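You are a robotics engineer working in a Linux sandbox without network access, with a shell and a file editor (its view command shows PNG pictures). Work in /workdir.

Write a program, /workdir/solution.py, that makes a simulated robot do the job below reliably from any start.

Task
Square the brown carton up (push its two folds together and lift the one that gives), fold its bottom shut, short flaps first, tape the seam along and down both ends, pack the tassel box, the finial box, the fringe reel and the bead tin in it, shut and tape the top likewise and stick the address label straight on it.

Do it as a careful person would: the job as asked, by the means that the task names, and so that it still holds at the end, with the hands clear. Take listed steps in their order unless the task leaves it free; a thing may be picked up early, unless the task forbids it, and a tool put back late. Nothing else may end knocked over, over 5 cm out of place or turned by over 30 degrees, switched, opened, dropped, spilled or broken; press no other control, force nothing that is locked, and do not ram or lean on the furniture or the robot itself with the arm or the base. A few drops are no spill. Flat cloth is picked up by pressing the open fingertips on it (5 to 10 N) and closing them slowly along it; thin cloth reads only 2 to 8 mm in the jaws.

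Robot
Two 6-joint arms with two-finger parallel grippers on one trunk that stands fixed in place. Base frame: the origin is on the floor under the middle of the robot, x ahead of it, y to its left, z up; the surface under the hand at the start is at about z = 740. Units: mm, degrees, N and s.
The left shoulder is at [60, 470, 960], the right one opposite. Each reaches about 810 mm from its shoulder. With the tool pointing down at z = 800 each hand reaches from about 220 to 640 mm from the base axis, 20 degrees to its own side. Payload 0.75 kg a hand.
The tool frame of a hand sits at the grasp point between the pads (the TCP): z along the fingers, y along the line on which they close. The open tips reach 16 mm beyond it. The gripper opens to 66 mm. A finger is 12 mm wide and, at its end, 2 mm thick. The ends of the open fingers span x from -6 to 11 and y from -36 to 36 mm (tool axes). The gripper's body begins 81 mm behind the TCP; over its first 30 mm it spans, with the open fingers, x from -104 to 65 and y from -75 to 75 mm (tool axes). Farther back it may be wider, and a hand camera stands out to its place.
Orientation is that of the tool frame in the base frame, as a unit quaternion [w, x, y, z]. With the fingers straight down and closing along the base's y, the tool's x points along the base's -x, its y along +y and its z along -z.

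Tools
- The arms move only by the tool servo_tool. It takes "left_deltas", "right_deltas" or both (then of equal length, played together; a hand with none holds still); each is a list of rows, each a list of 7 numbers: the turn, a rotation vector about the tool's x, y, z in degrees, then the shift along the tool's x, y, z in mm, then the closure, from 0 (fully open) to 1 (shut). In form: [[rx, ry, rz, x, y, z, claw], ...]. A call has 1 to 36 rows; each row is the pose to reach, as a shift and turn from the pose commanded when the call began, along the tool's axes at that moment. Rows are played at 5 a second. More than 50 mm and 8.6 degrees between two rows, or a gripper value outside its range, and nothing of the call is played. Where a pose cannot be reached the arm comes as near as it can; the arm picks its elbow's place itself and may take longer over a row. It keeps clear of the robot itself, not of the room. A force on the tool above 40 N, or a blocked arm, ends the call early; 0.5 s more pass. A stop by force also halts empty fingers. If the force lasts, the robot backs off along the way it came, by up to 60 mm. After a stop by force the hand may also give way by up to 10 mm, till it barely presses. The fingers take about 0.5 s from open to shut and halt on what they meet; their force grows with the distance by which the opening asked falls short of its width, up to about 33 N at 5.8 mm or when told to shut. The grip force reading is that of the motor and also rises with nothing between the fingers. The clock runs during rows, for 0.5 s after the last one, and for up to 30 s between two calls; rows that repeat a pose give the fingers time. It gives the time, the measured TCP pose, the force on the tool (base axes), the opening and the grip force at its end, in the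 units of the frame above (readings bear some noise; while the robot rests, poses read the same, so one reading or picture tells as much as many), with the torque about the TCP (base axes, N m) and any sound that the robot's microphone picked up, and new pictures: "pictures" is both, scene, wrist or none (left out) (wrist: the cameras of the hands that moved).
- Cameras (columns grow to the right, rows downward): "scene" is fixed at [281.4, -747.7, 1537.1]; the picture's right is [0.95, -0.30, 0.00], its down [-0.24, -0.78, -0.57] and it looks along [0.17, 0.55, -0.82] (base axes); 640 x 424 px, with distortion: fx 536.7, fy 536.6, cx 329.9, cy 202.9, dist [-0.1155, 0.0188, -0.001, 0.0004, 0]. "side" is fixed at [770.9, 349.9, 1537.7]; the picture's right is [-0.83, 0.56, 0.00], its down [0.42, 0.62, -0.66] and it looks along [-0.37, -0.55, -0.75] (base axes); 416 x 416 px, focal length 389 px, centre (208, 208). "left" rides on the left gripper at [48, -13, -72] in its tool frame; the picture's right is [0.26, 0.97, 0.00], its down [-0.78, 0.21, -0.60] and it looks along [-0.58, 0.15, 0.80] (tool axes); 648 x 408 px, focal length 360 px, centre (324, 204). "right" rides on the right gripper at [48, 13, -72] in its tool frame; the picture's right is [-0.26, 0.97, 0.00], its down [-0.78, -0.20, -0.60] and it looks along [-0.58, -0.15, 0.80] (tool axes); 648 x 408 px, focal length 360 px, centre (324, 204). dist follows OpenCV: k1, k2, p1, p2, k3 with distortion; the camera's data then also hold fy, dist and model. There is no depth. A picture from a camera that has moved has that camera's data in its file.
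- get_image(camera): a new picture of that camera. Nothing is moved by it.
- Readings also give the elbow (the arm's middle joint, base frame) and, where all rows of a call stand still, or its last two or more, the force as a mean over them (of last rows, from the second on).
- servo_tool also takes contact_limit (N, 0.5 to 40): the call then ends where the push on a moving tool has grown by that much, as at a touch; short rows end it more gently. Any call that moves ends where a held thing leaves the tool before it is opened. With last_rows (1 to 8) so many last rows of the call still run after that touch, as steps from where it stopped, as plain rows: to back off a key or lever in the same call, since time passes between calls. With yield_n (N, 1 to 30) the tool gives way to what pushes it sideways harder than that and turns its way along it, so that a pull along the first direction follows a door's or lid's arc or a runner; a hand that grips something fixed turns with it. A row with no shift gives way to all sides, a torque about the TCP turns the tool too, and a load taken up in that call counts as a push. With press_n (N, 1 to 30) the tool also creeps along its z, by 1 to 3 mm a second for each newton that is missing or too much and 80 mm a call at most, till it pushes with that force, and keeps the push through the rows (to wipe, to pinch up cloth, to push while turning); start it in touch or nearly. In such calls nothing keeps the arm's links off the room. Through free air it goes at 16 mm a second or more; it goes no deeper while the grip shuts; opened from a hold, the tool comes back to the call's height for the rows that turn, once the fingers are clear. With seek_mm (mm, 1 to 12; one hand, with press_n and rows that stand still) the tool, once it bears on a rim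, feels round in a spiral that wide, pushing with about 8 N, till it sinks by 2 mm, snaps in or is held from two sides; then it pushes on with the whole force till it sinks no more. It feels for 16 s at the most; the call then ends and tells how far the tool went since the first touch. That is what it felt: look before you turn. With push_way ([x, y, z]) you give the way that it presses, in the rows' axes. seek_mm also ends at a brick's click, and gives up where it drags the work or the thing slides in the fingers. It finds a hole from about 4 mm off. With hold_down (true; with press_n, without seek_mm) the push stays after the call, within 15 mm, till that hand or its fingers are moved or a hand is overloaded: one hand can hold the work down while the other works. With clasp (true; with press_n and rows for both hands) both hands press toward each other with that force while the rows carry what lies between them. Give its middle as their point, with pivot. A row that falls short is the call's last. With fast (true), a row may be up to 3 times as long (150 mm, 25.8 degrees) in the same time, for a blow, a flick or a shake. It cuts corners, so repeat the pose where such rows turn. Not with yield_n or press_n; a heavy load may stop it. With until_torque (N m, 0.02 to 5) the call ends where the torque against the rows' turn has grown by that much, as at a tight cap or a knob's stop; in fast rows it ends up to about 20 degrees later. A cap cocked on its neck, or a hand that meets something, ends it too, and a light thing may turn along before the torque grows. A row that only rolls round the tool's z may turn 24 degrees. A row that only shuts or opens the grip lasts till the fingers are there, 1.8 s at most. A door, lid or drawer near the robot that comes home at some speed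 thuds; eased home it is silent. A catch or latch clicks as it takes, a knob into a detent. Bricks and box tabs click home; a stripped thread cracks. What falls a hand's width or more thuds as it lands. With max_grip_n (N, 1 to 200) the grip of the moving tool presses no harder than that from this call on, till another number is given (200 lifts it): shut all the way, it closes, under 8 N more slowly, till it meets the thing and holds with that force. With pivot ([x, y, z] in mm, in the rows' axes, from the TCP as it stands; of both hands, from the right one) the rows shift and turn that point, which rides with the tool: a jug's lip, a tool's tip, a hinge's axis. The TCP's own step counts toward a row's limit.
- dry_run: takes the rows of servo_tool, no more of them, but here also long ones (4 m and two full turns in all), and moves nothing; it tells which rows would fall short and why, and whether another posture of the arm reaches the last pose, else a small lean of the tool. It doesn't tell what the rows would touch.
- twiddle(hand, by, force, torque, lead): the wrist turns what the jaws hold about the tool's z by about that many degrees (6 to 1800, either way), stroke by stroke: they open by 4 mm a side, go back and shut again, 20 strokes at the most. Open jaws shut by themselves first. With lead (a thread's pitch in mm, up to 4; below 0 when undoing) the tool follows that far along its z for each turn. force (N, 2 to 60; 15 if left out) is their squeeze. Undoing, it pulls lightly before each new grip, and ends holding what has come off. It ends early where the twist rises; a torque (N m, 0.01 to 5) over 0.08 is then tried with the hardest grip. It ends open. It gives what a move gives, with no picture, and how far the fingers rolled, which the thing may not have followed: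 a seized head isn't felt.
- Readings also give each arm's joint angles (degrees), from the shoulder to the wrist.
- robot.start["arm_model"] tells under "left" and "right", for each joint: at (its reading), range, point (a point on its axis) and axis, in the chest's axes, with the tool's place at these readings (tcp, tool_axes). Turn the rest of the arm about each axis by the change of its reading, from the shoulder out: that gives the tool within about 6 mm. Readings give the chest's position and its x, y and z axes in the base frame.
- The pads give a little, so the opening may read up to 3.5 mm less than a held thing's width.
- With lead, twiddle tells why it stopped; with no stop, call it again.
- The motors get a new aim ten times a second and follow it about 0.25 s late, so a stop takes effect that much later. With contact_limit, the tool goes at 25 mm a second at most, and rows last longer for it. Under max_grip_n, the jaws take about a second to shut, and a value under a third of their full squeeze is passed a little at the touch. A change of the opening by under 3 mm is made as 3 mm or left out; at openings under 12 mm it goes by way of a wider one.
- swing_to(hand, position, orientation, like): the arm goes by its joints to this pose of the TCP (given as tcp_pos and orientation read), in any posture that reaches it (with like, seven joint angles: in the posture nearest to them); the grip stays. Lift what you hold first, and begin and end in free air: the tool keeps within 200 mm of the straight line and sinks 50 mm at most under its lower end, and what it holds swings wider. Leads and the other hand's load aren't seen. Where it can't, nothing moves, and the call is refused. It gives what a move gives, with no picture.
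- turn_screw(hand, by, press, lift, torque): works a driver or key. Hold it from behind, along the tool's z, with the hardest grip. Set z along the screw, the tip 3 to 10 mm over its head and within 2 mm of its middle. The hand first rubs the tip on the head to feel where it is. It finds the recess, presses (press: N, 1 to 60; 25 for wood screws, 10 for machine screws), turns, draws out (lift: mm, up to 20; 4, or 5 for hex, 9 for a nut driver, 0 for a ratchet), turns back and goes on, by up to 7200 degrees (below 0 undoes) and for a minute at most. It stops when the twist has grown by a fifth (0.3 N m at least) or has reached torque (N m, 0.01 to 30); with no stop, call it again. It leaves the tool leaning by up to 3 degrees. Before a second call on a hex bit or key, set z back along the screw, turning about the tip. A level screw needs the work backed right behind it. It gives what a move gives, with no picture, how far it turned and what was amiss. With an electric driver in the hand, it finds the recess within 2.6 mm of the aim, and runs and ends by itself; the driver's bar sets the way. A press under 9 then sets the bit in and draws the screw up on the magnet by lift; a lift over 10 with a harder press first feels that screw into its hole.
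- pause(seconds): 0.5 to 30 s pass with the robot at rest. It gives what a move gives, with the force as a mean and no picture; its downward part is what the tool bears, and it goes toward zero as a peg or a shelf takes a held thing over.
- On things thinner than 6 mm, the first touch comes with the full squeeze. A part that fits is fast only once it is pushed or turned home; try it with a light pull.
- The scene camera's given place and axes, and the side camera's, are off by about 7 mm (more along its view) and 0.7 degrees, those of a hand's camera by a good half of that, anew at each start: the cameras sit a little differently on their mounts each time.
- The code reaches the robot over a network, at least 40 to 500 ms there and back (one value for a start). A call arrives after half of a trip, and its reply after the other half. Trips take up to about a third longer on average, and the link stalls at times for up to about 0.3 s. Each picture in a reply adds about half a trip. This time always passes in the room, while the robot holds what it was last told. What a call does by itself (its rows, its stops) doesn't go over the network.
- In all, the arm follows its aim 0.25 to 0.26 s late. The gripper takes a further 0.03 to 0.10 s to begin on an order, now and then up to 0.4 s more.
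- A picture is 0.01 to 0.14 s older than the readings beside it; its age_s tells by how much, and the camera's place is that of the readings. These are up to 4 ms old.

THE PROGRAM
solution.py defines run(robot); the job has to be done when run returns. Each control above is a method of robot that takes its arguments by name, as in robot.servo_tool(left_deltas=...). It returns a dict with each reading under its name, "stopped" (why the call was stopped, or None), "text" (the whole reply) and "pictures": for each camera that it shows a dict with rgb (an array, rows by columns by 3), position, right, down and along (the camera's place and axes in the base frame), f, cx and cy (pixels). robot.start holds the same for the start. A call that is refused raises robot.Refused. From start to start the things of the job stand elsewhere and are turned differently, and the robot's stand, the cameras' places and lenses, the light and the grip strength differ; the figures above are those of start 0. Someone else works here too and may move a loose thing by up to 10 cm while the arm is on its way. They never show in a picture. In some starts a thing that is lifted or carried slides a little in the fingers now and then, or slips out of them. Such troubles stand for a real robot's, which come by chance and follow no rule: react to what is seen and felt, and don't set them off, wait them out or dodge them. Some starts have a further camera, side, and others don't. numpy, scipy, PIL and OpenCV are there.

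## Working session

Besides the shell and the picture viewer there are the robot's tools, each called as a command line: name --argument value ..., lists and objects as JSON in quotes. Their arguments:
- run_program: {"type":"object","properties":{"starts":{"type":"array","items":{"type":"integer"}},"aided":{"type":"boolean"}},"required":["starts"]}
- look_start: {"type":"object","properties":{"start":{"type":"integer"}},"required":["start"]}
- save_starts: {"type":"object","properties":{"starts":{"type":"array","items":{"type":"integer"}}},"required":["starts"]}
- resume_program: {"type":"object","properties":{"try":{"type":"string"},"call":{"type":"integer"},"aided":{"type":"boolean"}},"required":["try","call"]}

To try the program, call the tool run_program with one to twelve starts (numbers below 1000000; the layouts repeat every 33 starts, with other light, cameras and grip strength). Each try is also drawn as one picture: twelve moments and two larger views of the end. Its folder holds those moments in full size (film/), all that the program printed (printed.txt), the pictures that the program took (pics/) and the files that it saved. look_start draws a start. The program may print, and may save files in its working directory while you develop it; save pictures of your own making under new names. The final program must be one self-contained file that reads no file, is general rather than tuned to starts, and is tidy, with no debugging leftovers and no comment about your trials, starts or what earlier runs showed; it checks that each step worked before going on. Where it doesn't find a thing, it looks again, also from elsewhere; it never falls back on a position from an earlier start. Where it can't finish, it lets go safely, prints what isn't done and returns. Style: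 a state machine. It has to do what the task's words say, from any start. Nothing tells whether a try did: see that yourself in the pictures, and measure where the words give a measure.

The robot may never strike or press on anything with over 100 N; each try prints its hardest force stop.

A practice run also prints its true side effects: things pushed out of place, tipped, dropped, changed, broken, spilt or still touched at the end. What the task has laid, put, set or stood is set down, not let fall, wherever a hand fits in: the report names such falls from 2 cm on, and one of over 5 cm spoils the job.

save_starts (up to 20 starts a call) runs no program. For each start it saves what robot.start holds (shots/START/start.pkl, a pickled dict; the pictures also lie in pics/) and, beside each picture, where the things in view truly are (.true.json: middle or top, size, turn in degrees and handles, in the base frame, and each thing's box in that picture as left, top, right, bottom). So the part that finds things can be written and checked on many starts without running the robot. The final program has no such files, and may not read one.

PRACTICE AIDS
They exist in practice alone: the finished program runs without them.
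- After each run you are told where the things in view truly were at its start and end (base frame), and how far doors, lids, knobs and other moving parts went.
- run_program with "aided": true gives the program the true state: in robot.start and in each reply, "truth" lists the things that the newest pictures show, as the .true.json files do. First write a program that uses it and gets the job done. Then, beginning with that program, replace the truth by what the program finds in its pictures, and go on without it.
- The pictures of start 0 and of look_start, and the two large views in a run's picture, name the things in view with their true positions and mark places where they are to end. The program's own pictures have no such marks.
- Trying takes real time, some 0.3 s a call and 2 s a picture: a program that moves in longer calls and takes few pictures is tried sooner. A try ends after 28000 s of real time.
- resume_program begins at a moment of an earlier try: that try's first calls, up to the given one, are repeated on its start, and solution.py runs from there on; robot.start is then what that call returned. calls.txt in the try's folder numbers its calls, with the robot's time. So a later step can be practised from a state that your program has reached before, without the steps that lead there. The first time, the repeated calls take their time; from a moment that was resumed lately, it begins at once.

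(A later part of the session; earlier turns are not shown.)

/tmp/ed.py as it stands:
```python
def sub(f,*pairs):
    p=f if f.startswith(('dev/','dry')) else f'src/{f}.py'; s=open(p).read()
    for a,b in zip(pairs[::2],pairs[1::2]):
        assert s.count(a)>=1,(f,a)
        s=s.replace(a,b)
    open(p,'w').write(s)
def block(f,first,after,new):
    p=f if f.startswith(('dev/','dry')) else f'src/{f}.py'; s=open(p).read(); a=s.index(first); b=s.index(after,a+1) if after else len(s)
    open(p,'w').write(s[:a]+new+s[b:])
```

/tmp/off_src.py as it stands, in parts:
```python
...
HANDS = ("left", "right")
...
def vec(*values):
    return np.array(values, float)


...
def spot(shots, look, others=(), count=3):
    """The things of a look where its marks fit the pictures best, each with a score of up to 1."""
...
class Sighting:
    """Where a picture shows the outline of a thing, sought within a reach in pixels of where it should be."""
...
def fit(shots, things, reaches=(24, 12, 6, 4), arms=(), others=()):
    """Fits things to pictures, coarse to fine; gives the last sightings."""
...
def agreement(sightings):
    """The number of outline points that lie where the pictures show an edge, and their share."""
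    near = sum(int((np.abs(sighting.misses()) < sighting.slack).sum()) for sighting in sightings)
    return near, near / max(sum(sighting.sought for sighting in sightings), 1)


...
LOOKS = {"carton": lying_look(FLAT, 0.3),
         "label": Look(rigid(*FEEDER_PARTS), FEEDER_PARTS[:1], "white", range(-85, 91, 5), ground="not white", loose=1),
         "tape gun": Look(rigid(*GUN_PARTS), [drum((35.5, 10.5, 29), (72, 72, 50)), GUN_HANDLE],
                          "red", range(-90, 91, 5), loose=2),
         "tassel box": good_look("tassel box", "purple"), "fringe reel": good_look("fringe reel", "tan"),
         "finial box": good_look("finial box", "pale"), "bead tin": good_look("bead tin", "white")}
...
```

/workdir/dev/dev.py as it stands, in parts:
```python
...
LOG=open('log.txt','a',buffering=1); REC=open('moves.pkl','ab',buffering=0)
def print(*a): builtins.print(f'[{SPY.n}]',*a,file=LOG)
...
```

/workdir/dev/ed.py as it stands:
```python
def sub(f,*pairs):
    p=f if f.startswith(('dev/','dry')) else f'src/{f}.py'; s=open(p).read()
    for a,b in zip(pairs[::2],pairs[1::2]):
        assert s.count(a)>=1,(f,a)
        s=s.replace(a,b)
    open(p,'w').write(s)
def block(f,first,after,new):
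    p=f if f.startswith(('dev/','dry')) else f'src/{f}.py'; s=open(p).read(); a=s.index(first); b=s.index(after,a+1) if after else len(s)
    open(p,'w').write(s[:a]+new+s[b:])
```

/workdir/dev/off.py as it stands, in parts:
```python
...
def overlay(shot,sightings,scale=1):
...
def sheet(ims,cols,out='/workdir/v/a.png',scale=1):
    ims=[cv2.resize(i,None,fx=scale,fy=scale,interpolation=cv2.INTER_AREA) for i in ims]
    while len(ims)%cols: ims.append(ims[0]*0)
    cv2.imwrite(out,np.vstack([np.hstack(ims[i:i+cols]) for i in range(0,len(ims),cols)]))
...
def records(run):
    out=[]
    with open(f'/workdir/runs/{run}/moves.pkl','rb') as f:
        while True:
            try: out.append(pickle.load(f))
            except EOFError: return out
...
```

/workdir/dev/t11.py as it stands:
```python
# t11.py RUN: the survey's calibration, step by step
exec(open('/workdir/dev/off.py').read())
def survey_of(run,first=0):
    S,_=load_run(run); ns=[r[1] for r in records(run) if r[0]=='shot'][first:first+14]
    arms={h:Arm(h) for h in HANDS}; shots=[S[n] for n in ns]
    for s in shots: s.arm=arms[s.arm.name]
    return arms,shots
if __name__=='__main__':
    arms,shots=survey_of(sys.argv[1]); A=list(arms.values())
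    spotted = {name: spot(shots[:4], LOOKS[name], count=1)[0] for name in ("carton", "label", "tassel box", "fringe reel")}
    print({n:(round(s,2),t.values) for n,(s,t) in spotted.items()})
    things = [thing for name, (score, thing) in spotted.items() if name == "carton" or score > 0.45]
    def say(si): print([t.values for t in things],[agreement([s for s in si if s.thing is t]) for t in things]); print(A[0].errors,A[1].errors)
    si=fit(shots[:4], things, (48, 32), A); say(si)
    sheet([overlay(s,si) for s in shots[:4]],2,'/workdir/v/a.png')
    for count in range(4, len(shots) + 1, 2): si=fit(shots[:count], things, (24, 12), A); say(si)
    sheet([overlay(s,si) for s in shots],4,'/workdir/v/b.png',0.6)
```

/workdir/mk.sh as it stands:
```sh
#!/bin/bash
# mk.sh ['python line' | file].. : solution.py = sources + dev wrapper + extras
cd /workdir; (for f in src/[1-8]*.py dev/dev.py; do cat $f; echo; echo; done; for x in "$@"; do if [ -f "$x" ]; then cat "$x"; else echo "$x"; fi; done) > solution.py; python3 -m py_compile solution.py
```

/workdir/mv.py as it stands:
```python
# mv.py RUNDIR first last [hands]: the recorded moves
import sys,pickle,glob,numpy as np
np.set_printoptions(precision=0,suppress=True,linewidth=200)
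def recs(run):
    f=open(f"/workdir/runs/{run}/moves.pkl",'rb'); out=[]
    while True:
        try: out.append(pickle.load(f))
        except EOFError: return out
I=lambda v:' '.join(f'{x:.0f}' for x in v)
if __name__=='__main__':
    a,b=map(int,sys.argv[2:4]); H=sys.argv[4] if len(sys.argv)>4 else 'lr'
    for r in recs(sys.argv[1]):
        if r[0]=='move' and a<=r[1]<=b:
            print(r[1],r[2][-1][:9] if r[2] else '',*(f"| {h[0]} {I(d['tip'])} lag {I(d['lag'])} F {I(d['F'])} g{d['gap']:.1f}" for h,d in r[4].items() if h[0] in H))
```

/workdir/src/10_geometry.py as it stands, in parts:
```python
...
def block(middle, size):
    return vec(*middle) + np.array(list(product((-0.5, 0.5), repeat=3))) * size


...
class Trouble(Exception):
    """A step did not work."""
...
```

```bash
cd /workdir; cat > /tmp/t.py <<'EOF'
__name__='x'
exec(open('/workdir/dev/t11.py').read())
ims=[]
for run in ('082_start80','081_start69','082_start85'):
    arms,shots=survey_of(run); A=list(arms.values()); si=[]
    for arm in A:
        own=[s for s in shots[:4] if s.arm is arm]
        for k,(score,c) in enumerate(spot(own,LOOKS['carton'],count=3)):
            g=c.values.copy(); s=fit(own,[c],(32,16)); s2=[Sighting(x,c,6) for x in own]; print(run,arm.name,round(score,2),g,c.values,agreement(s2))
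            if k==0: si+=s
    ims+=[overlay(s,si) for s in shots[:4]]
sheet(ims,4,scale=0.6)
EOF
python3 /tmp/t.py
```

```text
082_start80 left 0.24 [ 365. -110.  114.    2.] [ 378.1 -112.7   98.3    2. ] (17, np.float64(0.14049586776859505))
082_start80 left 0.21 [ 417.5 -247.5  108.     2. ] [ 421.5 -255.7  106.     2.1] (48, np.float64(0.6))
082_start80 left 0.19 [ 382.5 -145.   111.     2. ] [ 394.1 -126.6   88.5    2. ] (10, np.float64(0.0970873786407767))
082_start80 right 0.69 [ 432.5 -232.5  102.     2. ] [ 429.9 -229.4   99.6    2.2] (56, np.float64(0.25925925925925924))
082_start80 right 0.38 [ 427.5 -197.5   99.     2. ] [ 430.2 -229.1   99.4    2.1] (52, np.float64(0.24761904761904763))
082_start80 right 0.34 [ 440.  -267.5   99.     2. ] [ 429.8 -230.7   99.6    2.1] (55, np.float64(0.25821596244131456))
081_start69 left 0.24 [627.5 402.5  45.    2. ] [630.2 409.1  42.3   2. ] (4, np.float64(0.03418803418803419))
081_start69 left 0.23 [672.5 442.5  45.    2. ] [692.7 439.7  42.6   2. ] (3, np.float64(0.02459016393442623))
081_start69 left 0.22 [ 410.  -207.5  117.     2. ] [ 409.2 -220.1  110.5    2.2] (48, np.float64(0.5714285714285714))
081_start69 right 0.76 [ 380. -225.  102.    2.] [ 372.8 -219.3  103.6    2. ] (72, np.float64(0.32727272727272727))
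081_start69 right 0.52 [ 412.5 -210.    93.     2. ] [ 372.5 -215.7  103.4    2.1] (77, np.float64(0.34684684684684686))
081_start69 right 0.43 [ 357.5 -197.5  108.     2. ] [ 372.9 -217.9  103.5    2. ] (75, np.float64(0.3424657534246575))
082_start85 left 0.75 [ 420. -100.  105.    2.] [ 427.8 -120.5  112.5    1.8] (90, np.float64(0.7317073170731707))
082_start85 left 0.52 [415. -65. 102.   2.] [ 427.9 -120.5  112.5    1.8] (92, np.float64(0.7301587301587301))
082_start85 left 0.42 [455.  -97.5  99.    2. ] [ 427.4 -120.3  112.6    1.8] (91, np.float64(0.7165354330708661))
082_start85 right 0.47 [ 420.  -217.5   93.     2. ] [ 411.6 -229.3   96.3    2. ] (13, np.float64(0.05803571428571429))
082_start85 right 0.47 [ 400.  -252.5  105.     2. ] [ 392.8 -257.3  108.3    1.9] (63, np.float64(0.2825112107623318))
082_start85 right 0.41 [ 387.5 -202.5  105.     2. ] [ 387.5 -205.4  105.5    2.1] (30, np.float64(0.13215859030837004))
```

View /workdir/v/a.png

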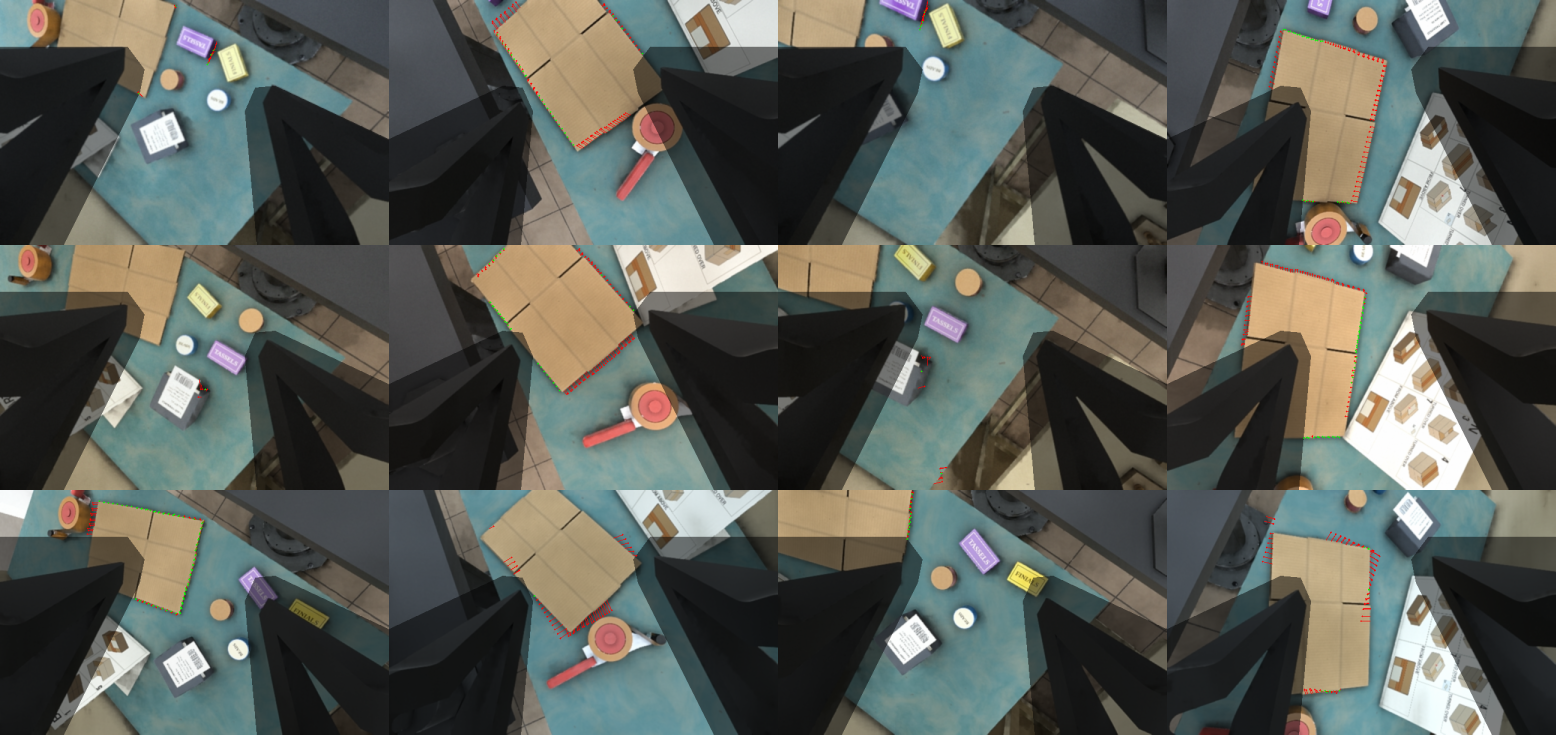

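```bash
cd /workdir; cp /tmp/38_old.py src/38_survey.py; head -20 src/10_geometry.py; cat > /tmp/e.py <<'EOF'
exec(open('dev/ed.py').read())
block('38_survey','def calibrate(shots, arms):','    for name in [name for name in LOOKS if name not in seen]:','''def fit_errors(shots, arms, rolls):
    """Fits the arms' errors from these ones of their forearms' rolls on; gives how well it went, and the carton."""
    for arm, roll in zip(arms, rolls):
        arm.errors[:] = 0
        arm.errors[3] = roll
    spotted = {name: spot(shots[:4], LOOKS[name], count=1)[0]
               for name in ("carton", "label", "tassel box", "fringe reel")}
    things = [thing for name, (score, thing) in spotted.items() if name == "carton" or score > 0.45]
    fit(shots[:4], things, (48, 32), arms)
    for count in range(4, len(shots) + 1, 2):
        fit(shots[:count], things, (24, 12), arms)
    return agreement(fit(shots, things[:1], (6,), arms, things))[1], things[0]


def calibrate(shots, arms):
    """Finds the errors of the arms' readings: those with which all pictures agree on where the things lie."""
    shares = {}
    for rolls in product((0, 7, -7), repeat=2):
        shares[rolls], carton = fit_errors(shots, arms, rolls)
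        if shares[rolls] > 0.8:
            break
    else:
        share, carton = fit_errors(shots, arms, max(shares, key=shares.get))
        if share < 0.6:
            raise Trouble("the pictures do not agree on a flat carton")
    seen = {"carton": carton}
''')
EOF
python3 /tmp/e.py
```

```text
"""Sets a flat carton up, tapes its bottom, packs four goods in it, tapes its top and labels it.

The hands' cameras find the things and the errors of the arms' readings. The joints are soft, so a hand pushes by
being sent as far beyond its goal as the joints will give. `Job`, at the end, is the state machine.
Units are mm, degrees and N, in the base frame unless another one is named.
"""

import re
from collections import Counter
from contextlib import contextmanager, suppress
from itertools import product

import cv2
import numpy as np
from numpy.lib.stride_tricks import sliding_window_view
from scipy.ndimage import map_coordinates
from scipy.optimize import least_squares
from scipy.spatial.transform import Rotation

# ---------------------------------------------------------------- geometry
```

```bash
cd /workdir; cat > dev/t12.py <<'EOF'
# t12.py k globs: calibration on recorded surveys, with the errors made k times as large anew at random
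A0=__import__('sys').argv[1:]; __name__='x'
exec(open('/workdir/dev/t11.py').read())
_fe=fit_errors; LOG=[]
def fit_errors(*a):
    r=_fe(*a); LOG.append(round(float(r[0]),2)); return r
k=float(A0[0]); rng=np.random.default_rng(int(time.time()))
for run in sorted(p.split('/')[-1] for g in A0[1:] for p in glob.glob('/workdir/runs/'+g)):
    try: arms,shots=survey_of(run); assert len(shots)==14
    except Exception as e: continue
    later=[r for r in records(run) if r[0]=='shot'][14:]; A=list(arms.values()); t0=time.time(); LOG.clear()
    ref={h:next((r[4] for r in later if r[2]==h),None) for h in HANDS}; want={}
    if k:
        for h,a in arms.items():
            want[h]=rng.normal(size=6)*vec(1,.3,.3,3,1.6,2.2)*k
            for s in shots:
                if s.arm is a: s.joints=s.joints+ref[h][:6]-want[h]
    try: seen=calibrate(shots,A)
    except Trouble as e: print(run,'FAIL',LOG,*want.values()); continue
    print(run,LOG,len(seen),*want.values(),'' if k else [a.errors[:6] for a in A],f'{time.time()-t0:.0f}s',flush=True)
EOF
(timeout 570 python3 dev/t12.py 0 082_start85 > /tmp/o1.txt 2>&1;  timeout 500 python3 dev/t12.py 1.6 '082_start8[04678]' '082_start9*' '079_*' >> /tmp/o1.txt 2>&1) & timeout 560 python3 dev/t12.py 1.6 '081_*' '077_*' > /tmp/o2.txt 2>&1; wait; cat /tmp/o1.txt /tmp/o2.txt | sed 's/  */ /g'
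```

```text
082_start85 [0.45, 0.91] 7 [array([-1.2, -0.2, 0.1, 1.5, 0.3, -2.2]), array([-2.3, -0.7, 0.2, 10.1, -2.3, -1.2])] 25s
079_start23 [0.92] 7 [-0.6 0.8 -0.9 -3.3 0.8 -0.7] [ 1.2 -0.2 0.7 0.1 -0.4 -5.6] 18s
079_start35 [0.9] 7 [ 2.3 -0. 0.9 -2.2 -3.5 0.4] [ 0.1 -0.4 0.1 7.9 -1.8 4.8] 18s
079_start37 [0.78, 0.93] 7 [ 1.7 0.3 -0.4 4.3 1.2 -6.6] [ 1.3 0.3 -0.4 1.5 0.2 9.4] 23s
079_start40 [0.93] 7 [ 3.1 0.4 0.1 -3. 0.2 -8. ] [-0.5 0.3 0.5 2.8 0.3 -2.3] 16s
079_start41 [0.95] 7 [-0.5 0.5 0.3 3.5 2.7 -7.2] [ 0.3 0.3 -0.7 -0.8 -1.4 -3.1] 16s
079_start48 [0.34, 0.57, 0.2, 0.29, 0.31, 0.14, 0.21, 0.9] 7 [ 1.1 0.5 0.9 -4.7 2.6 1.4] [-0.9 0.4 -0.1 4.1 -0.7 6.9] 48s
079_start49 [0.89] 7 [-0.3 -0.3 -0.3 -2.3 -1.8 8.9] [-0.1 -0.2 -0.9 3.1 2.7 -2. ] 16s
079_start50 [0.95] 6 [ 1.4 0.1 0. 1.2 6. -0.9] [ 0.5 0.1 0.6 -1.9 0.7 -3.9] 17s
079_start64 [0.94] 7 [-0.1 0.6 0.8 -4.6 1.4 1.8] [ 3.1 0.6 0.3 -3.3 2.5 -0.1] 14s
079_start65 [0.97] 7 [ 1. -0.2 -0.1 0.7 0. 0.2] [-2.4 0.2 -0.1 -5.3 -1. 2.4] 17s
079_start89 [0.94] 7 [ 0.1 -0.8 0.4 5.5 -2.1 -2. ] [ 2.9 -0.3 0.3 2.5 -2.2 2.9] 17s
079_start95 [0.8] 7 [ 1.1 0.1 -0.6 6.5 0.3 -2.6] [-0.8 -0.2 0. 5.9 -2.2 0.7] 16s
082_start80 [0.65, 0.36, 0.92] 7 [-0.2 0.3 0.6 -7.6 2.5 -2.3] [ 0.1 -0.5 0.2 -1.9 -1.1 2.1] 26s
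082_start84 [0.92] 7 [-1.9 -0.4 -0.2 -2.2 -0.6 4.6] [-1. 1.2 0.2 0.3 1. -0.8] 16s
082_start86 [0.92] 7 [ 2.1 -0.3 -0.3 -0.8 -0. -1.4] [-0.8 0.5 0.2 3.1 -0.7 -0.5] 17s
082_start87 [0.91] 7 [-0.6 -0.4 -0.5 3.6 0.5 2. ] [ 1.4 0.2 0.1 -6.5 -6. 1. ] 16s
082_start88 [0.88] 7 [-0.8 0.6 0.3 -0.3 2.8 -2.2] [ 0.6 -0.7 -0.3 0.6 -4.9 3. ] 17s
082_start90 [0.95] 7 [-0.6 -0.6 0.2 -5.2 1.6 0.1] [-0.3 0.2 0.3 2.9 -2.4 -0.1] 17s
082_start91 [0.92] 6 [-3.6 -0.1 -0.7 3.9 1. 5.2] [ 0.1 0.4 -0.3 -1.3 -2.9 -7.5] 16s
082_start92 [0.94] 7 [ 1.4 0.3 0.3 2.8 1.9 -8.2] [ 0.1 0.5 0.1 2.7 -2.7 -5.5] 16s
082_start93 [0.64, 0.36, 0.94] 7 [-1.6 0.3 -0. -5.5 1.6 5. ] [-2.2 0.6 -0.4 -6.1 -4. -1. ] 27s
082_start94 [0.94] 6 [-3.2 -0.2 -0.4 -5.1 -1.4 5.2] [-0.2 -0.3 0.5 4.8 -3.2 0.3] 15s
082_start96 [0.94] 7 [ 1.6 0.9 0.7 1.9 4.5 -1.5] [ 0.4 0.4 -0.8 -0.4 -3.1 -4.1] 15s
077_start23 [0.92] 7 [ 1.6 0.5 -0.1 -2. -0.2 -3.1] [ 1.3 0.2 1. -4.2 -4.9 0.2] 18s
077_start26 [0.94] 7 [ 0. -0.2 0.7 -2.5 -1.1 0.9] [-2. -0.6 0. -2.3 0.9 -1.4] 18s
077_start56 [0.92] 7 [-0.4 0.4 0. 7. 3.7 6.2] [-0.9 -0.1 -0.2 -4.8 -0.7 3.5] 17s
077_start57 [0.34, 0.25, 0.92] 7 [-0.9 0.1 -0.5 10.9 -0.5 -2. ] [ 3.7 0.1 -0.7 -9.3 -3.1 -3.4] 30s
077_start58 [0.7, 0.64, 0.94] 6 [-0.5 -0.1 0.2 -2.2 2.9 5.1] [-0.6 0.1 -0.1 -2.6 -0.2 1.7] 26s
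077_start59 [0.93] 7 [-1.5 0.1 0.4 -0.2 0.6 2.3] [ 1. -0.6 -0. 7. 0.2 0. ] 16s
077_start60 [0.94] 7 [-1.7 -0.1 0.6 3.8 -1.7 2.4] [-0.2 -0.1 -0.2 -4.3 0.7 -1.6] 15s
077_start61 [0.93] 6 [ 1.5 0.2 -0.9 3.9 -3.8 1.7] [ -0.6 0. 0.3 -13.4 1.4 -3.4] 15s
077_start62 [0.94] 7 [-1.6 0.1 -0.5 -0.6 -0.8 -0.8] [2.1 0.7 0.4 1.5 1. 1.3] 15s
077_start63 [0.95] 7 [ 0.6 0.2 0.2 -0.6 -1.9 2.7] [ 0.7 -0.3 -0.2 4.4 7.1 -2.2] 16s
081_start49 [0.9] 7 [0.8 0.3 0.4 0.7 3.2 3.7] [ 0.1 -0.2 0.1 0. 5.2 -1.2] 17s
081_start66 [0.96] 7 [ 1.3 0.3 -1. -0.6 -0.6 2.5] [1.3 0.4 0.5 7.9 1.4 4.9] 17s
081_start67 [0.94] 6 [-2.8 -0.3 -0.1 4.9 -3.8 -1.1] [-0.9 0. 0.2 0.9 1.5 -3.4] 16s
081_start69 [0.66, 0.07, 0.07, 0.57, 0.57, 0.12, 0.91] 7 [-3.1 -0.2 -0.4 -6.2 -2.3 2.8] [-1.9 -0.2 0.2 2. 2.3 -1.9] 49s
081_start71 [0.92] 7 [ 1.8 0.7 0.7 -5.4 1.4 -6.2] [-1.6 -0.3 -0.7 8.5 -0.1 0.5] 17s
081_start72 [0.54, 0.07, 0.93] 7 [ -1. -0.2 -0.9 -12.4 1.7 -1.2] [-1.6 0.1 0.8 -2.4 -1. -0.4] 26s
081_start75 [0.06, 0.87] 6 [-2.1 -0.3 -0.6 -2.5 -3.5 -2.1] [ 0. 1. 0.2 3. -0.3 3.2] 22s
081_start76 [0.04, 0.68, 0.37, 0.69, 0.27, 0.4, 0.91] 7 [-0.7 -0.3 0.3 2.4 8. 0.3] [-0.3 0.7 -0.9 -1.1 3.3 6.3] 41s
081_start77 [0.37, 0.9] 7 [-0.1 -0. -0.1 3.6 -0.2 1.6] [-0.9 0.1 -0.3 15.3 -2.4 -0.5] 22s
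081_start78 [0.93] 7 [-1.3 0.1 -0.6 1.8 3.9 -5.3] [ 0.3 0.8 0.1 3.9 -1.1 0.9] 16s
081_start79 [0.66, 0.57, 0.97] 7 [ 2.7 -0.2 -0.3 -6.7 1.8 -1.1] [-0.6 0.1 0.3 -1.7 -2.8 0.7] 27s
081_start89 [0.62, 0.72, 0.7, 0.57, 0.57, 0.08, 0.93] 7 [-2.5 -0.3 -0.5 -8.3 -4. 4.1] [-0.4 -0.1 -0.1 3.9 4.2 2.5] 42s
```

```bash
cd /workdir; sed -i 's/if shares\[rolls\] > 0.8:/if shares[rolls] > 0.85:/' src/38_survey.py; echo "081_start69 211" > dev/resume.txt; ./mk.sh "CFG['peek']=False" "STOWAGE['fringe reel']=(47,18,'tassel box')" "CFG['stop']='fold_short'"
```

```text
(no output)
```

resume_program --try "081_start69" --call 211

```text
start 69: the program ran to its end; ended at 658 s after 38 calls; force stops 0; side effects: none; picture: runs/083_start69/film.png
truly, at the start (base frame, mm): brown carton middle [386.0, -198.0, 742.0], turned -74.0 degrees; tassel box middle [387.0, 140.0, 755.0], turned 95.0 degrees; brown carton inside top [343.0, -211.0, 828.0], turned -74.0 degrees; finial box middle [305.0, 8.0, 757.0], turned -101.0 degrees; fringe reel middle [281.0, 139.0, 759.0], turned 21.0 degrees; bead tin middle [426.0, 30.0, 757.0], turned 106.0 degrees; address label middle [524.0, 100.0, 815.0], turned -82.0 degrees; brown carton left wall middle [376.0, -164.0, 749.0], turned to 2.0 degrees (shut 90.0, open 0.0); brown carton back wall middle [434.0, -361.0, 752.0], turned to 178.0 degrees (shut 90.0, open 0.0); brown carton front bottom flap middle [296.0, -225.0, 742.0], turned to 0.0 degrees (shut 90.0, open 0.0); brown carton left bottom flap middle [290.0, -190.0, 749.0], turned to 0.0 degrees (shut 90.0, open 0.0); brown carton back bottom flap middle [344.0, -388.0, 752.0], turned to 0.0 degrees (shut 90.0, open 0.0); brown carton right wall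 middle [444.0, -395.0, 745.0], turned to 2.0 degrees (shut 90.0, open 0.0); brown carton front top flap middle [476.0, -172.0, 742.0], turned to 0.0 degrees (shut 90.0, open 0.0); brown carton left top flap middle [462.0, -139.0, 749.0], turned to 0.0 degrees (shut 90.0, open 0.0); brown carton right bottom flap middle [357.0, -420.0, 745.0], turned to -0.0 degrees (shut 90.0, open 0.0)
truly, at the end (base frame, mm): brown carton middle [436.0, -30.0, 792.0], turned -58.0 degrees; tassel box middle [408.0, -49.0, 762.0], turned 119.0 degrees; brown carton inside top [362.0, -77.0, 748.0], turned -58.0 degrees; finial box middle [332.0, -94.0, 763.0], turned -56.0 degrees; fringe reel middle [402.0, -50.0, 796.0], turned 53.0 degrees; bead tin middle [329.0, -96.0, 798.0], turned 80.0 degrees; address label middle [524.0, 100.0, 815.0], turned -82.0 degrees; brown carton back top flap middle [286.0, -118.0, 886.0], turned to 0.9 degrees (shut 90.0, open 0.0); brown carton front top flap middle [436.0, -30.0, 886.0], turned to -0.3 degrees (shut 90.0, open 0.0); brown carton left top flap middle [295.0, 28.0, 882.0], turned to -0.0 degrees (shut 90.0, open 0.0); brown carton right top flap middle [426.0, -177.0, 882.0], turned to -0.0 degrees (shut 90.0, open 0.0); brown carton back wall middle [286.0, -118.0, 792.0], turned to 87.9 degrees (shut 90.0, open 0.0); brown carton left wall middle [295.0, 28.0, 792.0], turned to 92.1 degrees (shut 90.0, open 0.0); brown carton right wall middle [426.0, -177.0, 792.0], turned to 92.1 degrees (shut 90.0, open 0.0); brown carton back bottom flap middle [322.0, -95.0, 742.0], turned to 90.2 degrees (shut 90.0, open 0.0); brown carton left bottom flap middle [317.0, -9.0, 746.0], turned to 89.9 degrees (shut 90.0, open 0.0)
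truly, parts that move: brown carton left wall turns from 90 (shut) to 0 (open) degrees: 2 at the start, 2 to 135 on the way, 92.1 at the end; brown carton back wall turns from 90 (shut) to 0 (open) degrees: 178 at the start, 45 to 178 on the way, 87.9 at the end; brown carton front bottom flap turns from 90 (shut) to 0 (open) degrees: 0 at the start, 0 to 90.3 on the way, 90.2 at the end; brown carton left bottom flap turns from 90 (shut) to 0 (open) degrees: 0 at the start, 0 to 167.3 on the way, 89.9 at the end; brown carton back bottom flap turns from 90 (shut) to 0 (open) degrees: 0 at the start, 0 to 90.3 on the way, 90.2 at the end; brown carton right wall turns from 90 (shut) to 0 (open) degrees: 2 at the start, 2 to 135 on the way, 92.1 at the end; brown carton front top flap turns from 90 (shut) to 0 (open) degrees: 0 at the start, -0.3 to 3.1 on the way, -0.3 at the end; brown carton left top flap turns from 90 (shut) to 0 (open) degrees: 0 at the start, 0 to 0 on the way, -0 at the end
```

```bash
cd /workdir; cut -c1-160 runs/083_start69/log.txt; python3 mv.py 083_start69 200 260 l | grep stow; sed -n 400,480p src/85_job.py; cat src/50_tape.py
```

```text
[211] resumed 081_start69 211
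[211] == pack top t=578
[214]    see carton [357.8 -69.2 122.9  92.2   1.3   0.    0.    0.2] off None cpu0.1 ? None
[216]    see fringe reel [300.2 241.3 -45. ] off None cpu0.0 
[222] pack: something keeps the fringe reel from going down into the carton
[227] == pack top t=610
[231]    see carton [357.1 -70.  123.1  92.6  -1.1   0.   -0.2   0.3] off None cpu0.1 ? None
[236] == pack top t=629
[239]    see carton [358.2 -69.2 122.8  92.5  -0.5   0.    2.5   1.5] off None cpu0.1 ? None
[241]    see bead tin [486.5 242.8 -30. ] off None cpu0.0 
[249] == pack top t=658
[249] == fold_short top t=658
[249] STOPPED
220 stow | l 393 -46 974 lag -1 -0 -0 F -5 9 -1 g48.5
221 stow | l 398 -50 830 lag 4 -4 20 F -8 15 13 g48.5
222 stow | l 391 -49 968 lag -3 -3 -7 F 0 -0 -6 g48.5
232 stow | l 385 -52 974 lag -1 -1 -0 F -6 14 -2 g48.5
233 stow | l 387 -50 811 lag 1 1 2 F -7 16 1 g48.5
234 stow | l 387 -51 797 lag 1 -0 1 F -8 16 2 g48.5
235 stow | l 388 -51 797 lag 1 -0 1 F -6 13 3 g62.5
236 stow | l 387 -53 970 lag 0 -2 -4 F -0 -1 -5 g62.5
245 stow | l 327 -88 970 lag -1 1 -1 F -1 -1 3 g50.0
246 stow | l 327 -88 811 lag -2 0 -0 F -11 13 -0 g50.0
247 stow | l 327 -89 799 lag -1 -1 3 F -10 14 2 g50.0
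248 stow | l 328 -90 801 lag -0 -2 4 F -6 9 2 g64.0
249 stow | l 330 -88 966 lag 1 1 -4 F 2 0 -4 g64.0
    def lay_label(self):
        self.attempt("stick the label on")
        spot = seam_of(self.stance()) @ LABEL_SPOT
        shot, held = show_label(self.robot, spot, self.label_grip)
        if not held and self.label_left_behind([shot]):
            self.robot.left.empty()
            return self.peel_label
        self.doubts = [self.standing(shut=True)]
        stick_label(self.robot, spot, self.label_grip)
        return self.check_label

    def check_label(self):
        robot, spot = self.robot, seam_of(self.stance()) @ LABEL_SPOT
        self.attempt("find the label")
        looks, expected = [sheet_look(spot.p[2])], (*spot.p[:2], spot.yaw)
        label = locate(self.shots, looks, (), expected)
        label = label or locate(look_from(robot, left=overview(robot, robot.left, spot.p)), looks, (), expected)
        if label and np.linalg.norm(label.values[:2] - spot.p[:2]) < 60:
            askew = abs(wrap(label.values[2] - spot.yaw, 90))
            print("The job is done." if askew < 5 else f"Not done: the label is {askew:.0f} degrees askew.")
            return self.withdraw
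        if self.label_left_behind(look_from(robot, left=overview(robot, robot.left, self.scene["label"].values))):
            return self.peel_label
        raise GiveUp("the label is neither on the carton nor on its feeder")


def run(robot):
    Job(robot).run()
# ---------------------------------------------------------------- the tape gun
# The gun's frame, as it lies on its side: x to the nose, z up.

ROLLER = vec(141.5, -50.5, 0)
ROLLER_RADIUS = 12.0
GUN_WEIGHT = 4.5
GUN_HEIGHT = 29.0  # of its frame over the table
WALL_PRESS, TOP_PRESS = {-1: 6.0, 1: 7.0}, 9.5  # N on the right end, the left end and the flaps
GUN_BALLS = np.array([(35, 10, 0, 56), (100, -25, 0, 36), (140, -50, 0, 26), (-90, -17, 0, 18), (-138, -17, 0, 18)])
HANDLE_HOLD, HANDLE_LEAN = (-39, -17, -17.5), 48.0  # so the hand's body bears on the handle if the nose droops
HANDLE_WIDTH, HANDLE_TOP = 22.0, 20.5  # the second is z of fingertips that rest on it
GUN_GRIP = tip_at(HANDLE_HOLD, aim(0, HANDLE_LEAN, 180))  # the hand's pose in the gun's frame
WALL_RUN, LEG = LENGTH / 2 + CARD + ROLLER_RADIUS, -50.0  # x of the roller on an end wall, and z at the strip's ends


def gun_joints(arm, gun):
    """The joint angles for taking the gun, with the wrist bent the way that taping needs."""
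    for twist in sorted(range(-12, 13, 2), key=abs):
        tracks = arm.postures([gun.shifted(GUN_HEIGHT * UP) @ tip_at(HANDLE_HOLD, aim(twist, HANDLE_LEAN, 180))])
        q = max((track[0] for track in tracks), key=lambda q: q[4])
        if q[4] > 15 and arm.room(q) > 2:
            return q
    raise Trouble("the tape gun is out of reach")


def hover_over_gun(robot, gun):
    arm = robot.right
    q = gun_joints(arm, gun)
    robot.reach({"right": Way(arm.hover(q, 200), OPENING)})
    robot.go(arm, arm.hover(q, 130), arm.hover(q, 75), speed=120)
    return arm


def feel_handle(robot, gun):
    """Lowers the right fingertips onto the gun's handle; gives by how much it lies higher than it seems to."""
    arm = robot.right
    resting = arm.true_pose(gun_joints(arm, gun)).shifted((HANDLE_TOP - HANDLE_HOLD[2]) * UP)
    robot.go(arm, Way(resting.shifted(25 * UP), 14), speed=50)
    bearing = []
    for height in range(12, -16, -3):
        robot.move({"right": Way(resting.shifted(height * UP))}, {"rows": 1}, speed=30)
        bearing.append(arm.lag[2] + arm.force[2] / 3)
        if bearing[-1] > bearing[0] + 3.5:
            higher = arm.pose.p[2] - resting.p[2]
            robot.go(arm, resting.shifted(25 * UP), speed=50)
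            robot.set_gap(arm, OPENING)
            return higher
    raise Trouble("the tape gun's handle is not to be felt")


def lower_to(robot, arm, pose):
    """Sinks to a pose in two steps, and makes up in the second for what the first fell short."""
    robot.move({arm.name: Way(pose.shifted(8 * UP))}, {"rows": 1}, speed=50)
    robot.move({arm.name: Way(pose.shifted(-np.clip(arm.lag[2], -3, 3) * UP))}, {"rows": 1}, speed=30)


def take_gun(robot, gun):
    """Takes the gun from under the right hand."""
    arm = robot.right
    q = gun_joints(arm, gun)
    lower_to(robot, arm, arm.true_pose(q))
    robot.move({"right": Way(gap=20), "rows": 6}, {"right": Way(gap=0)}, {"rows": 4})
    if abs(arm.gap - HANDLE_WIDTH) > 5:
        let_go(robot, arm, OPENING)
        raise Trouble("the tape gun is not in the fingers")
    in_hand = GUN_GRIP.inverse()
    arm.held, arm.load, arm.point = HANDLE_WIDTH, (GUN_WEIGHT, in_hand((10, 0, 0))), in_hand(ROLLER)
    arm.carried = np.column_stack([in_hand(GUN_BALLS[:, :3]), GUN_BALLS[:, 3]])
    robot.go(arm, *(arm.hover(q, height) for height in (25, 60, 120, 250)), speed=120)


def roller_way(seam, grip, x, z, tilt, normal=0.0, press=0.0, pull=0.0, skew=0.0):
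    """The roller's axis at x, z from the middle of the shut face, the handle `tilt` over the way it goes."""
    c, s = cos_sin(tilt)
    axes = rot_z(skew) @ np.array([[-c, -s, 0], [0, 0, 1], [-s, c, 0]])
    gun = Pose(vec(x, 0, z + CARD / 2) - axes @ ROLLER, axes)
    c, s = cos_sin(normal)
    return Way(seam @ gun @ grip, push=seam.R @ (press * vec(c, 0, -s) + pull * vec(s, 0, c)))


def wall_tilts(arm, seam):
    """The gun's tilts at the upper edges of both end walls, as square to them as the arm reaches, or else None."""
    def reached(x, z, tilts):
        for tilt in tilts:
            if max(arm.room(track[0]) for track in arm.postures([roller_way(seam, GUN_GRIP, x, z, tilt).pose])) > 9:
                return tilt
        return None

    return reached(-WALL_RUN, 8, range(144, 131, -3)), reached(WALL_RUN + 10, -4, range(18, 31, 3))


def steady_way(seam, height, push=0.0, brace=0.0):
    """The left fingertips on the far long flap, out of the gun's way."""
    return Way(seam @ tip_at((75, -62, height + 7), aim(125, 48)), gap=20, push=seam.R @ vec(brace, 0, -push))


def tape_seam(robot, seam, rack, droop):
    """One strip: up the right end, along the seam and down the left end, where lifting the gun cuts it.

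    Tells whether the tape was heard to unwind on each face, and not to tear between them. The roller has to lie flat,
    so it allows for the angle by which the end walls are racked and for that by which the gun may droop.
    The gun twists in the fingers unless it pushes lengthwise, so it is turned in the air at each edge.
    """
    def roller(x, z, tilt, *push):
        return roller_way(seam, grip, x, z, tilt, *push, skew=rack * (abs(tilt - 84) > 30))

    def on_wall(side, z, tilt):
        return roller(side * (WALL_RUN - yielded[side]), z, tilt, 90 + 90 * side, WALL_PRESS[side])

    def follow(side):
        """The grip and the carton give way, which would take the push off the roller."""
        yielded[side] = np.clip(yielded[side] - side * right.lag @ along - 2, -3, 10)

    left, right, along, yielded = robot.left, robot.right, seam.R[:, 0], {-1: 0, 1: 0}
    grip = Pose(HANDLE_HOLD, rot_y(-droop)) @ Pose(-vec(*HANDLE_HOLD)) @ GUN_GRIP
    wall, top, (first, last) = WALL_RUN, ROLLER_RADIUS, wall_tilts(right, seam)
    low, end = min(first - 4, 132), max(last + 2, 28)
    robot.travel(right=[roller(-155, 70, 100), roller(-wall, LEG, low), roller(0, top, 80), roller(wall, LEG, end)])
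    robot.go(right, roller(-162, 0, low - 10), roller(-150, LEG, low))
    holding, _ = left.pose((0, 0, TIP)), robot.sounds()
    robot.move({"right": roller(-wall, LEG, low)}, {"right": on_wall(-1, LEG, low), "rows": 4}, speed=30)
    follow(-1)
    robot.move({"right": on_wall(-1, LEG, low), "rows": 3},
               {"right": on_wall(-1, -34, low + (first - low) / 3)}, speed=30)
    begun = robot.sounds()[-1:] == ["rip"]
    robot.go(right, on_wall(-1, 0, first), speed=30)
    robot.go(right, roller(-126, 14, first, 0, 2.5), roller(-116, 26, first - 6), speed=30)
    seam = seam.shifted(along * 0.6 * np.clip((left.pose((0, 0, TIP)) - holding) @ along, -12, 12))
    robot.go(right, roller(-112, 27, 84), roller(-111, 23, 84))
    robot.move({"right": roller(-111, top, 84, 90, TOP_PRESS), "rows": 5}, {"rows": 2},
               {"right": roller(-10, top, 80, 90, TOP_PRESS, 0.5)}, speed=40)
    longer = (seam.inverse() @ right.pose @ grip.inverse())(ROLLER)[2] - top - CARD / 2
    grip = grip.shifted(vec(-np.clip(longer, -6, 6), 0, 0))
    robot.go(left, hold_way(seam, 30, ASTRIDE), steady_way(seam, 30), steady_way(seam, 0), speed=100)
    robot.move({"left": steady_way(seam, 0, 22), "rows": 3}, {"right": roller(110, top, 78, 90, TOP_PRESS, 0.5)},
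               {"right": roller(128, 9, 78, 90, 7, 0.5)}, {"right": roller(146, 6, 78)}, speed=40)
    robot.go(right, roller(146, -4, last))
    robot.move({"right": roller(wall, -4, last), "rows": 2},
               {"right": on_wall(1, -4, last), "left": steady_way(seam, 0, 22, 2), "rows": 5}, {"rows": 1}, speed=30)
    follow(1)
    robot.move({"right": on_wall(1, -4, last), "rows": 2}, {"right": on_wall(1, -12, last + 1)}, speed=30)
    across = robot.sounds()
    follow(1)
    robot.go(right, on_wall(1, -34, end - (end - last) / 3), speed=30)
    down = robot.sounds()
    follow(1)
    robot.move({"right": on_wall(1, LEG, end)}, {"rows": 2}, speed=30)
    further = robot.sounds()
    robot.move({"right": roller(148, LEG + 5, end + 4), "left": steady_way(seam, 0, 10), "rows": 3},
               {"right": roller(164, -20, 45)}, {"right": roller(162, 45, 55)}, {"right": roller(90, 110, 70)},
               {"right": roller(-20, 140, 85), "left": steady_way(seam, 80)}, speed=120)
    return begun and across.count("rip") > 4 and "rip" in down + further and "snap" not in across + down


def return_gun(robot, gun):
    arm = robot.right
    q = gun_joints(arm, gun)
    robot.reach({"right": Way(arm.hover(q, 250))})
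    robot.go(arm, *(arm.hover(q, height) for height in (120, 60, 25)), speed=120)
    lower_to(robot, arm, arm.true_pose(q))
    let_go(robot, arm, OPENING)
    robot.go(arm, *(arm.hover(q, height) for height in (25, 60, 120, 200)), speed=120)


def tape_share(shots, seam):
    """Of the spots along the seam and down its ends that face a camera, the share that are as red as tape."""
    def redness(shot, point, offsets):
        red, green, _ = np.median(shot.colours(shot.project(seam(vec(*point) + np.outer(offsets, (0, 1, 0))))), axis=0)
        return np.log((red + 0.01) / (green + 0.01))

    def shows(shot, point):
        strip = min(redness(shot, point, side * np.arange(3, 10)) for side in (-1, 1))
        return strip > redness(shot, point, np.r_[-58:-42, 42:58]) + 0.035

    spots = [((x, 0, CARD), UP) for x in range(-110, 111, 10)]
    spots += [((side * (LENGTH / 2 + CARD), 0, -down), vec(side, 0, 0)) for side in (-1, 1) for down in (15, 25, 35)]
    votes = [[shows(shot, point) for shot in shots if unit(seam.inverse()(shot.camera().p) - point) @ normal > 0.28]
             for point, normal in spots]
    return sum(map(any, votes)) / max(sum(map(bool, votes)), 1)
```

```bash
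cd /workdir; ./mk.sh "CFG['peek']=False"
```

```text
(no output)
```

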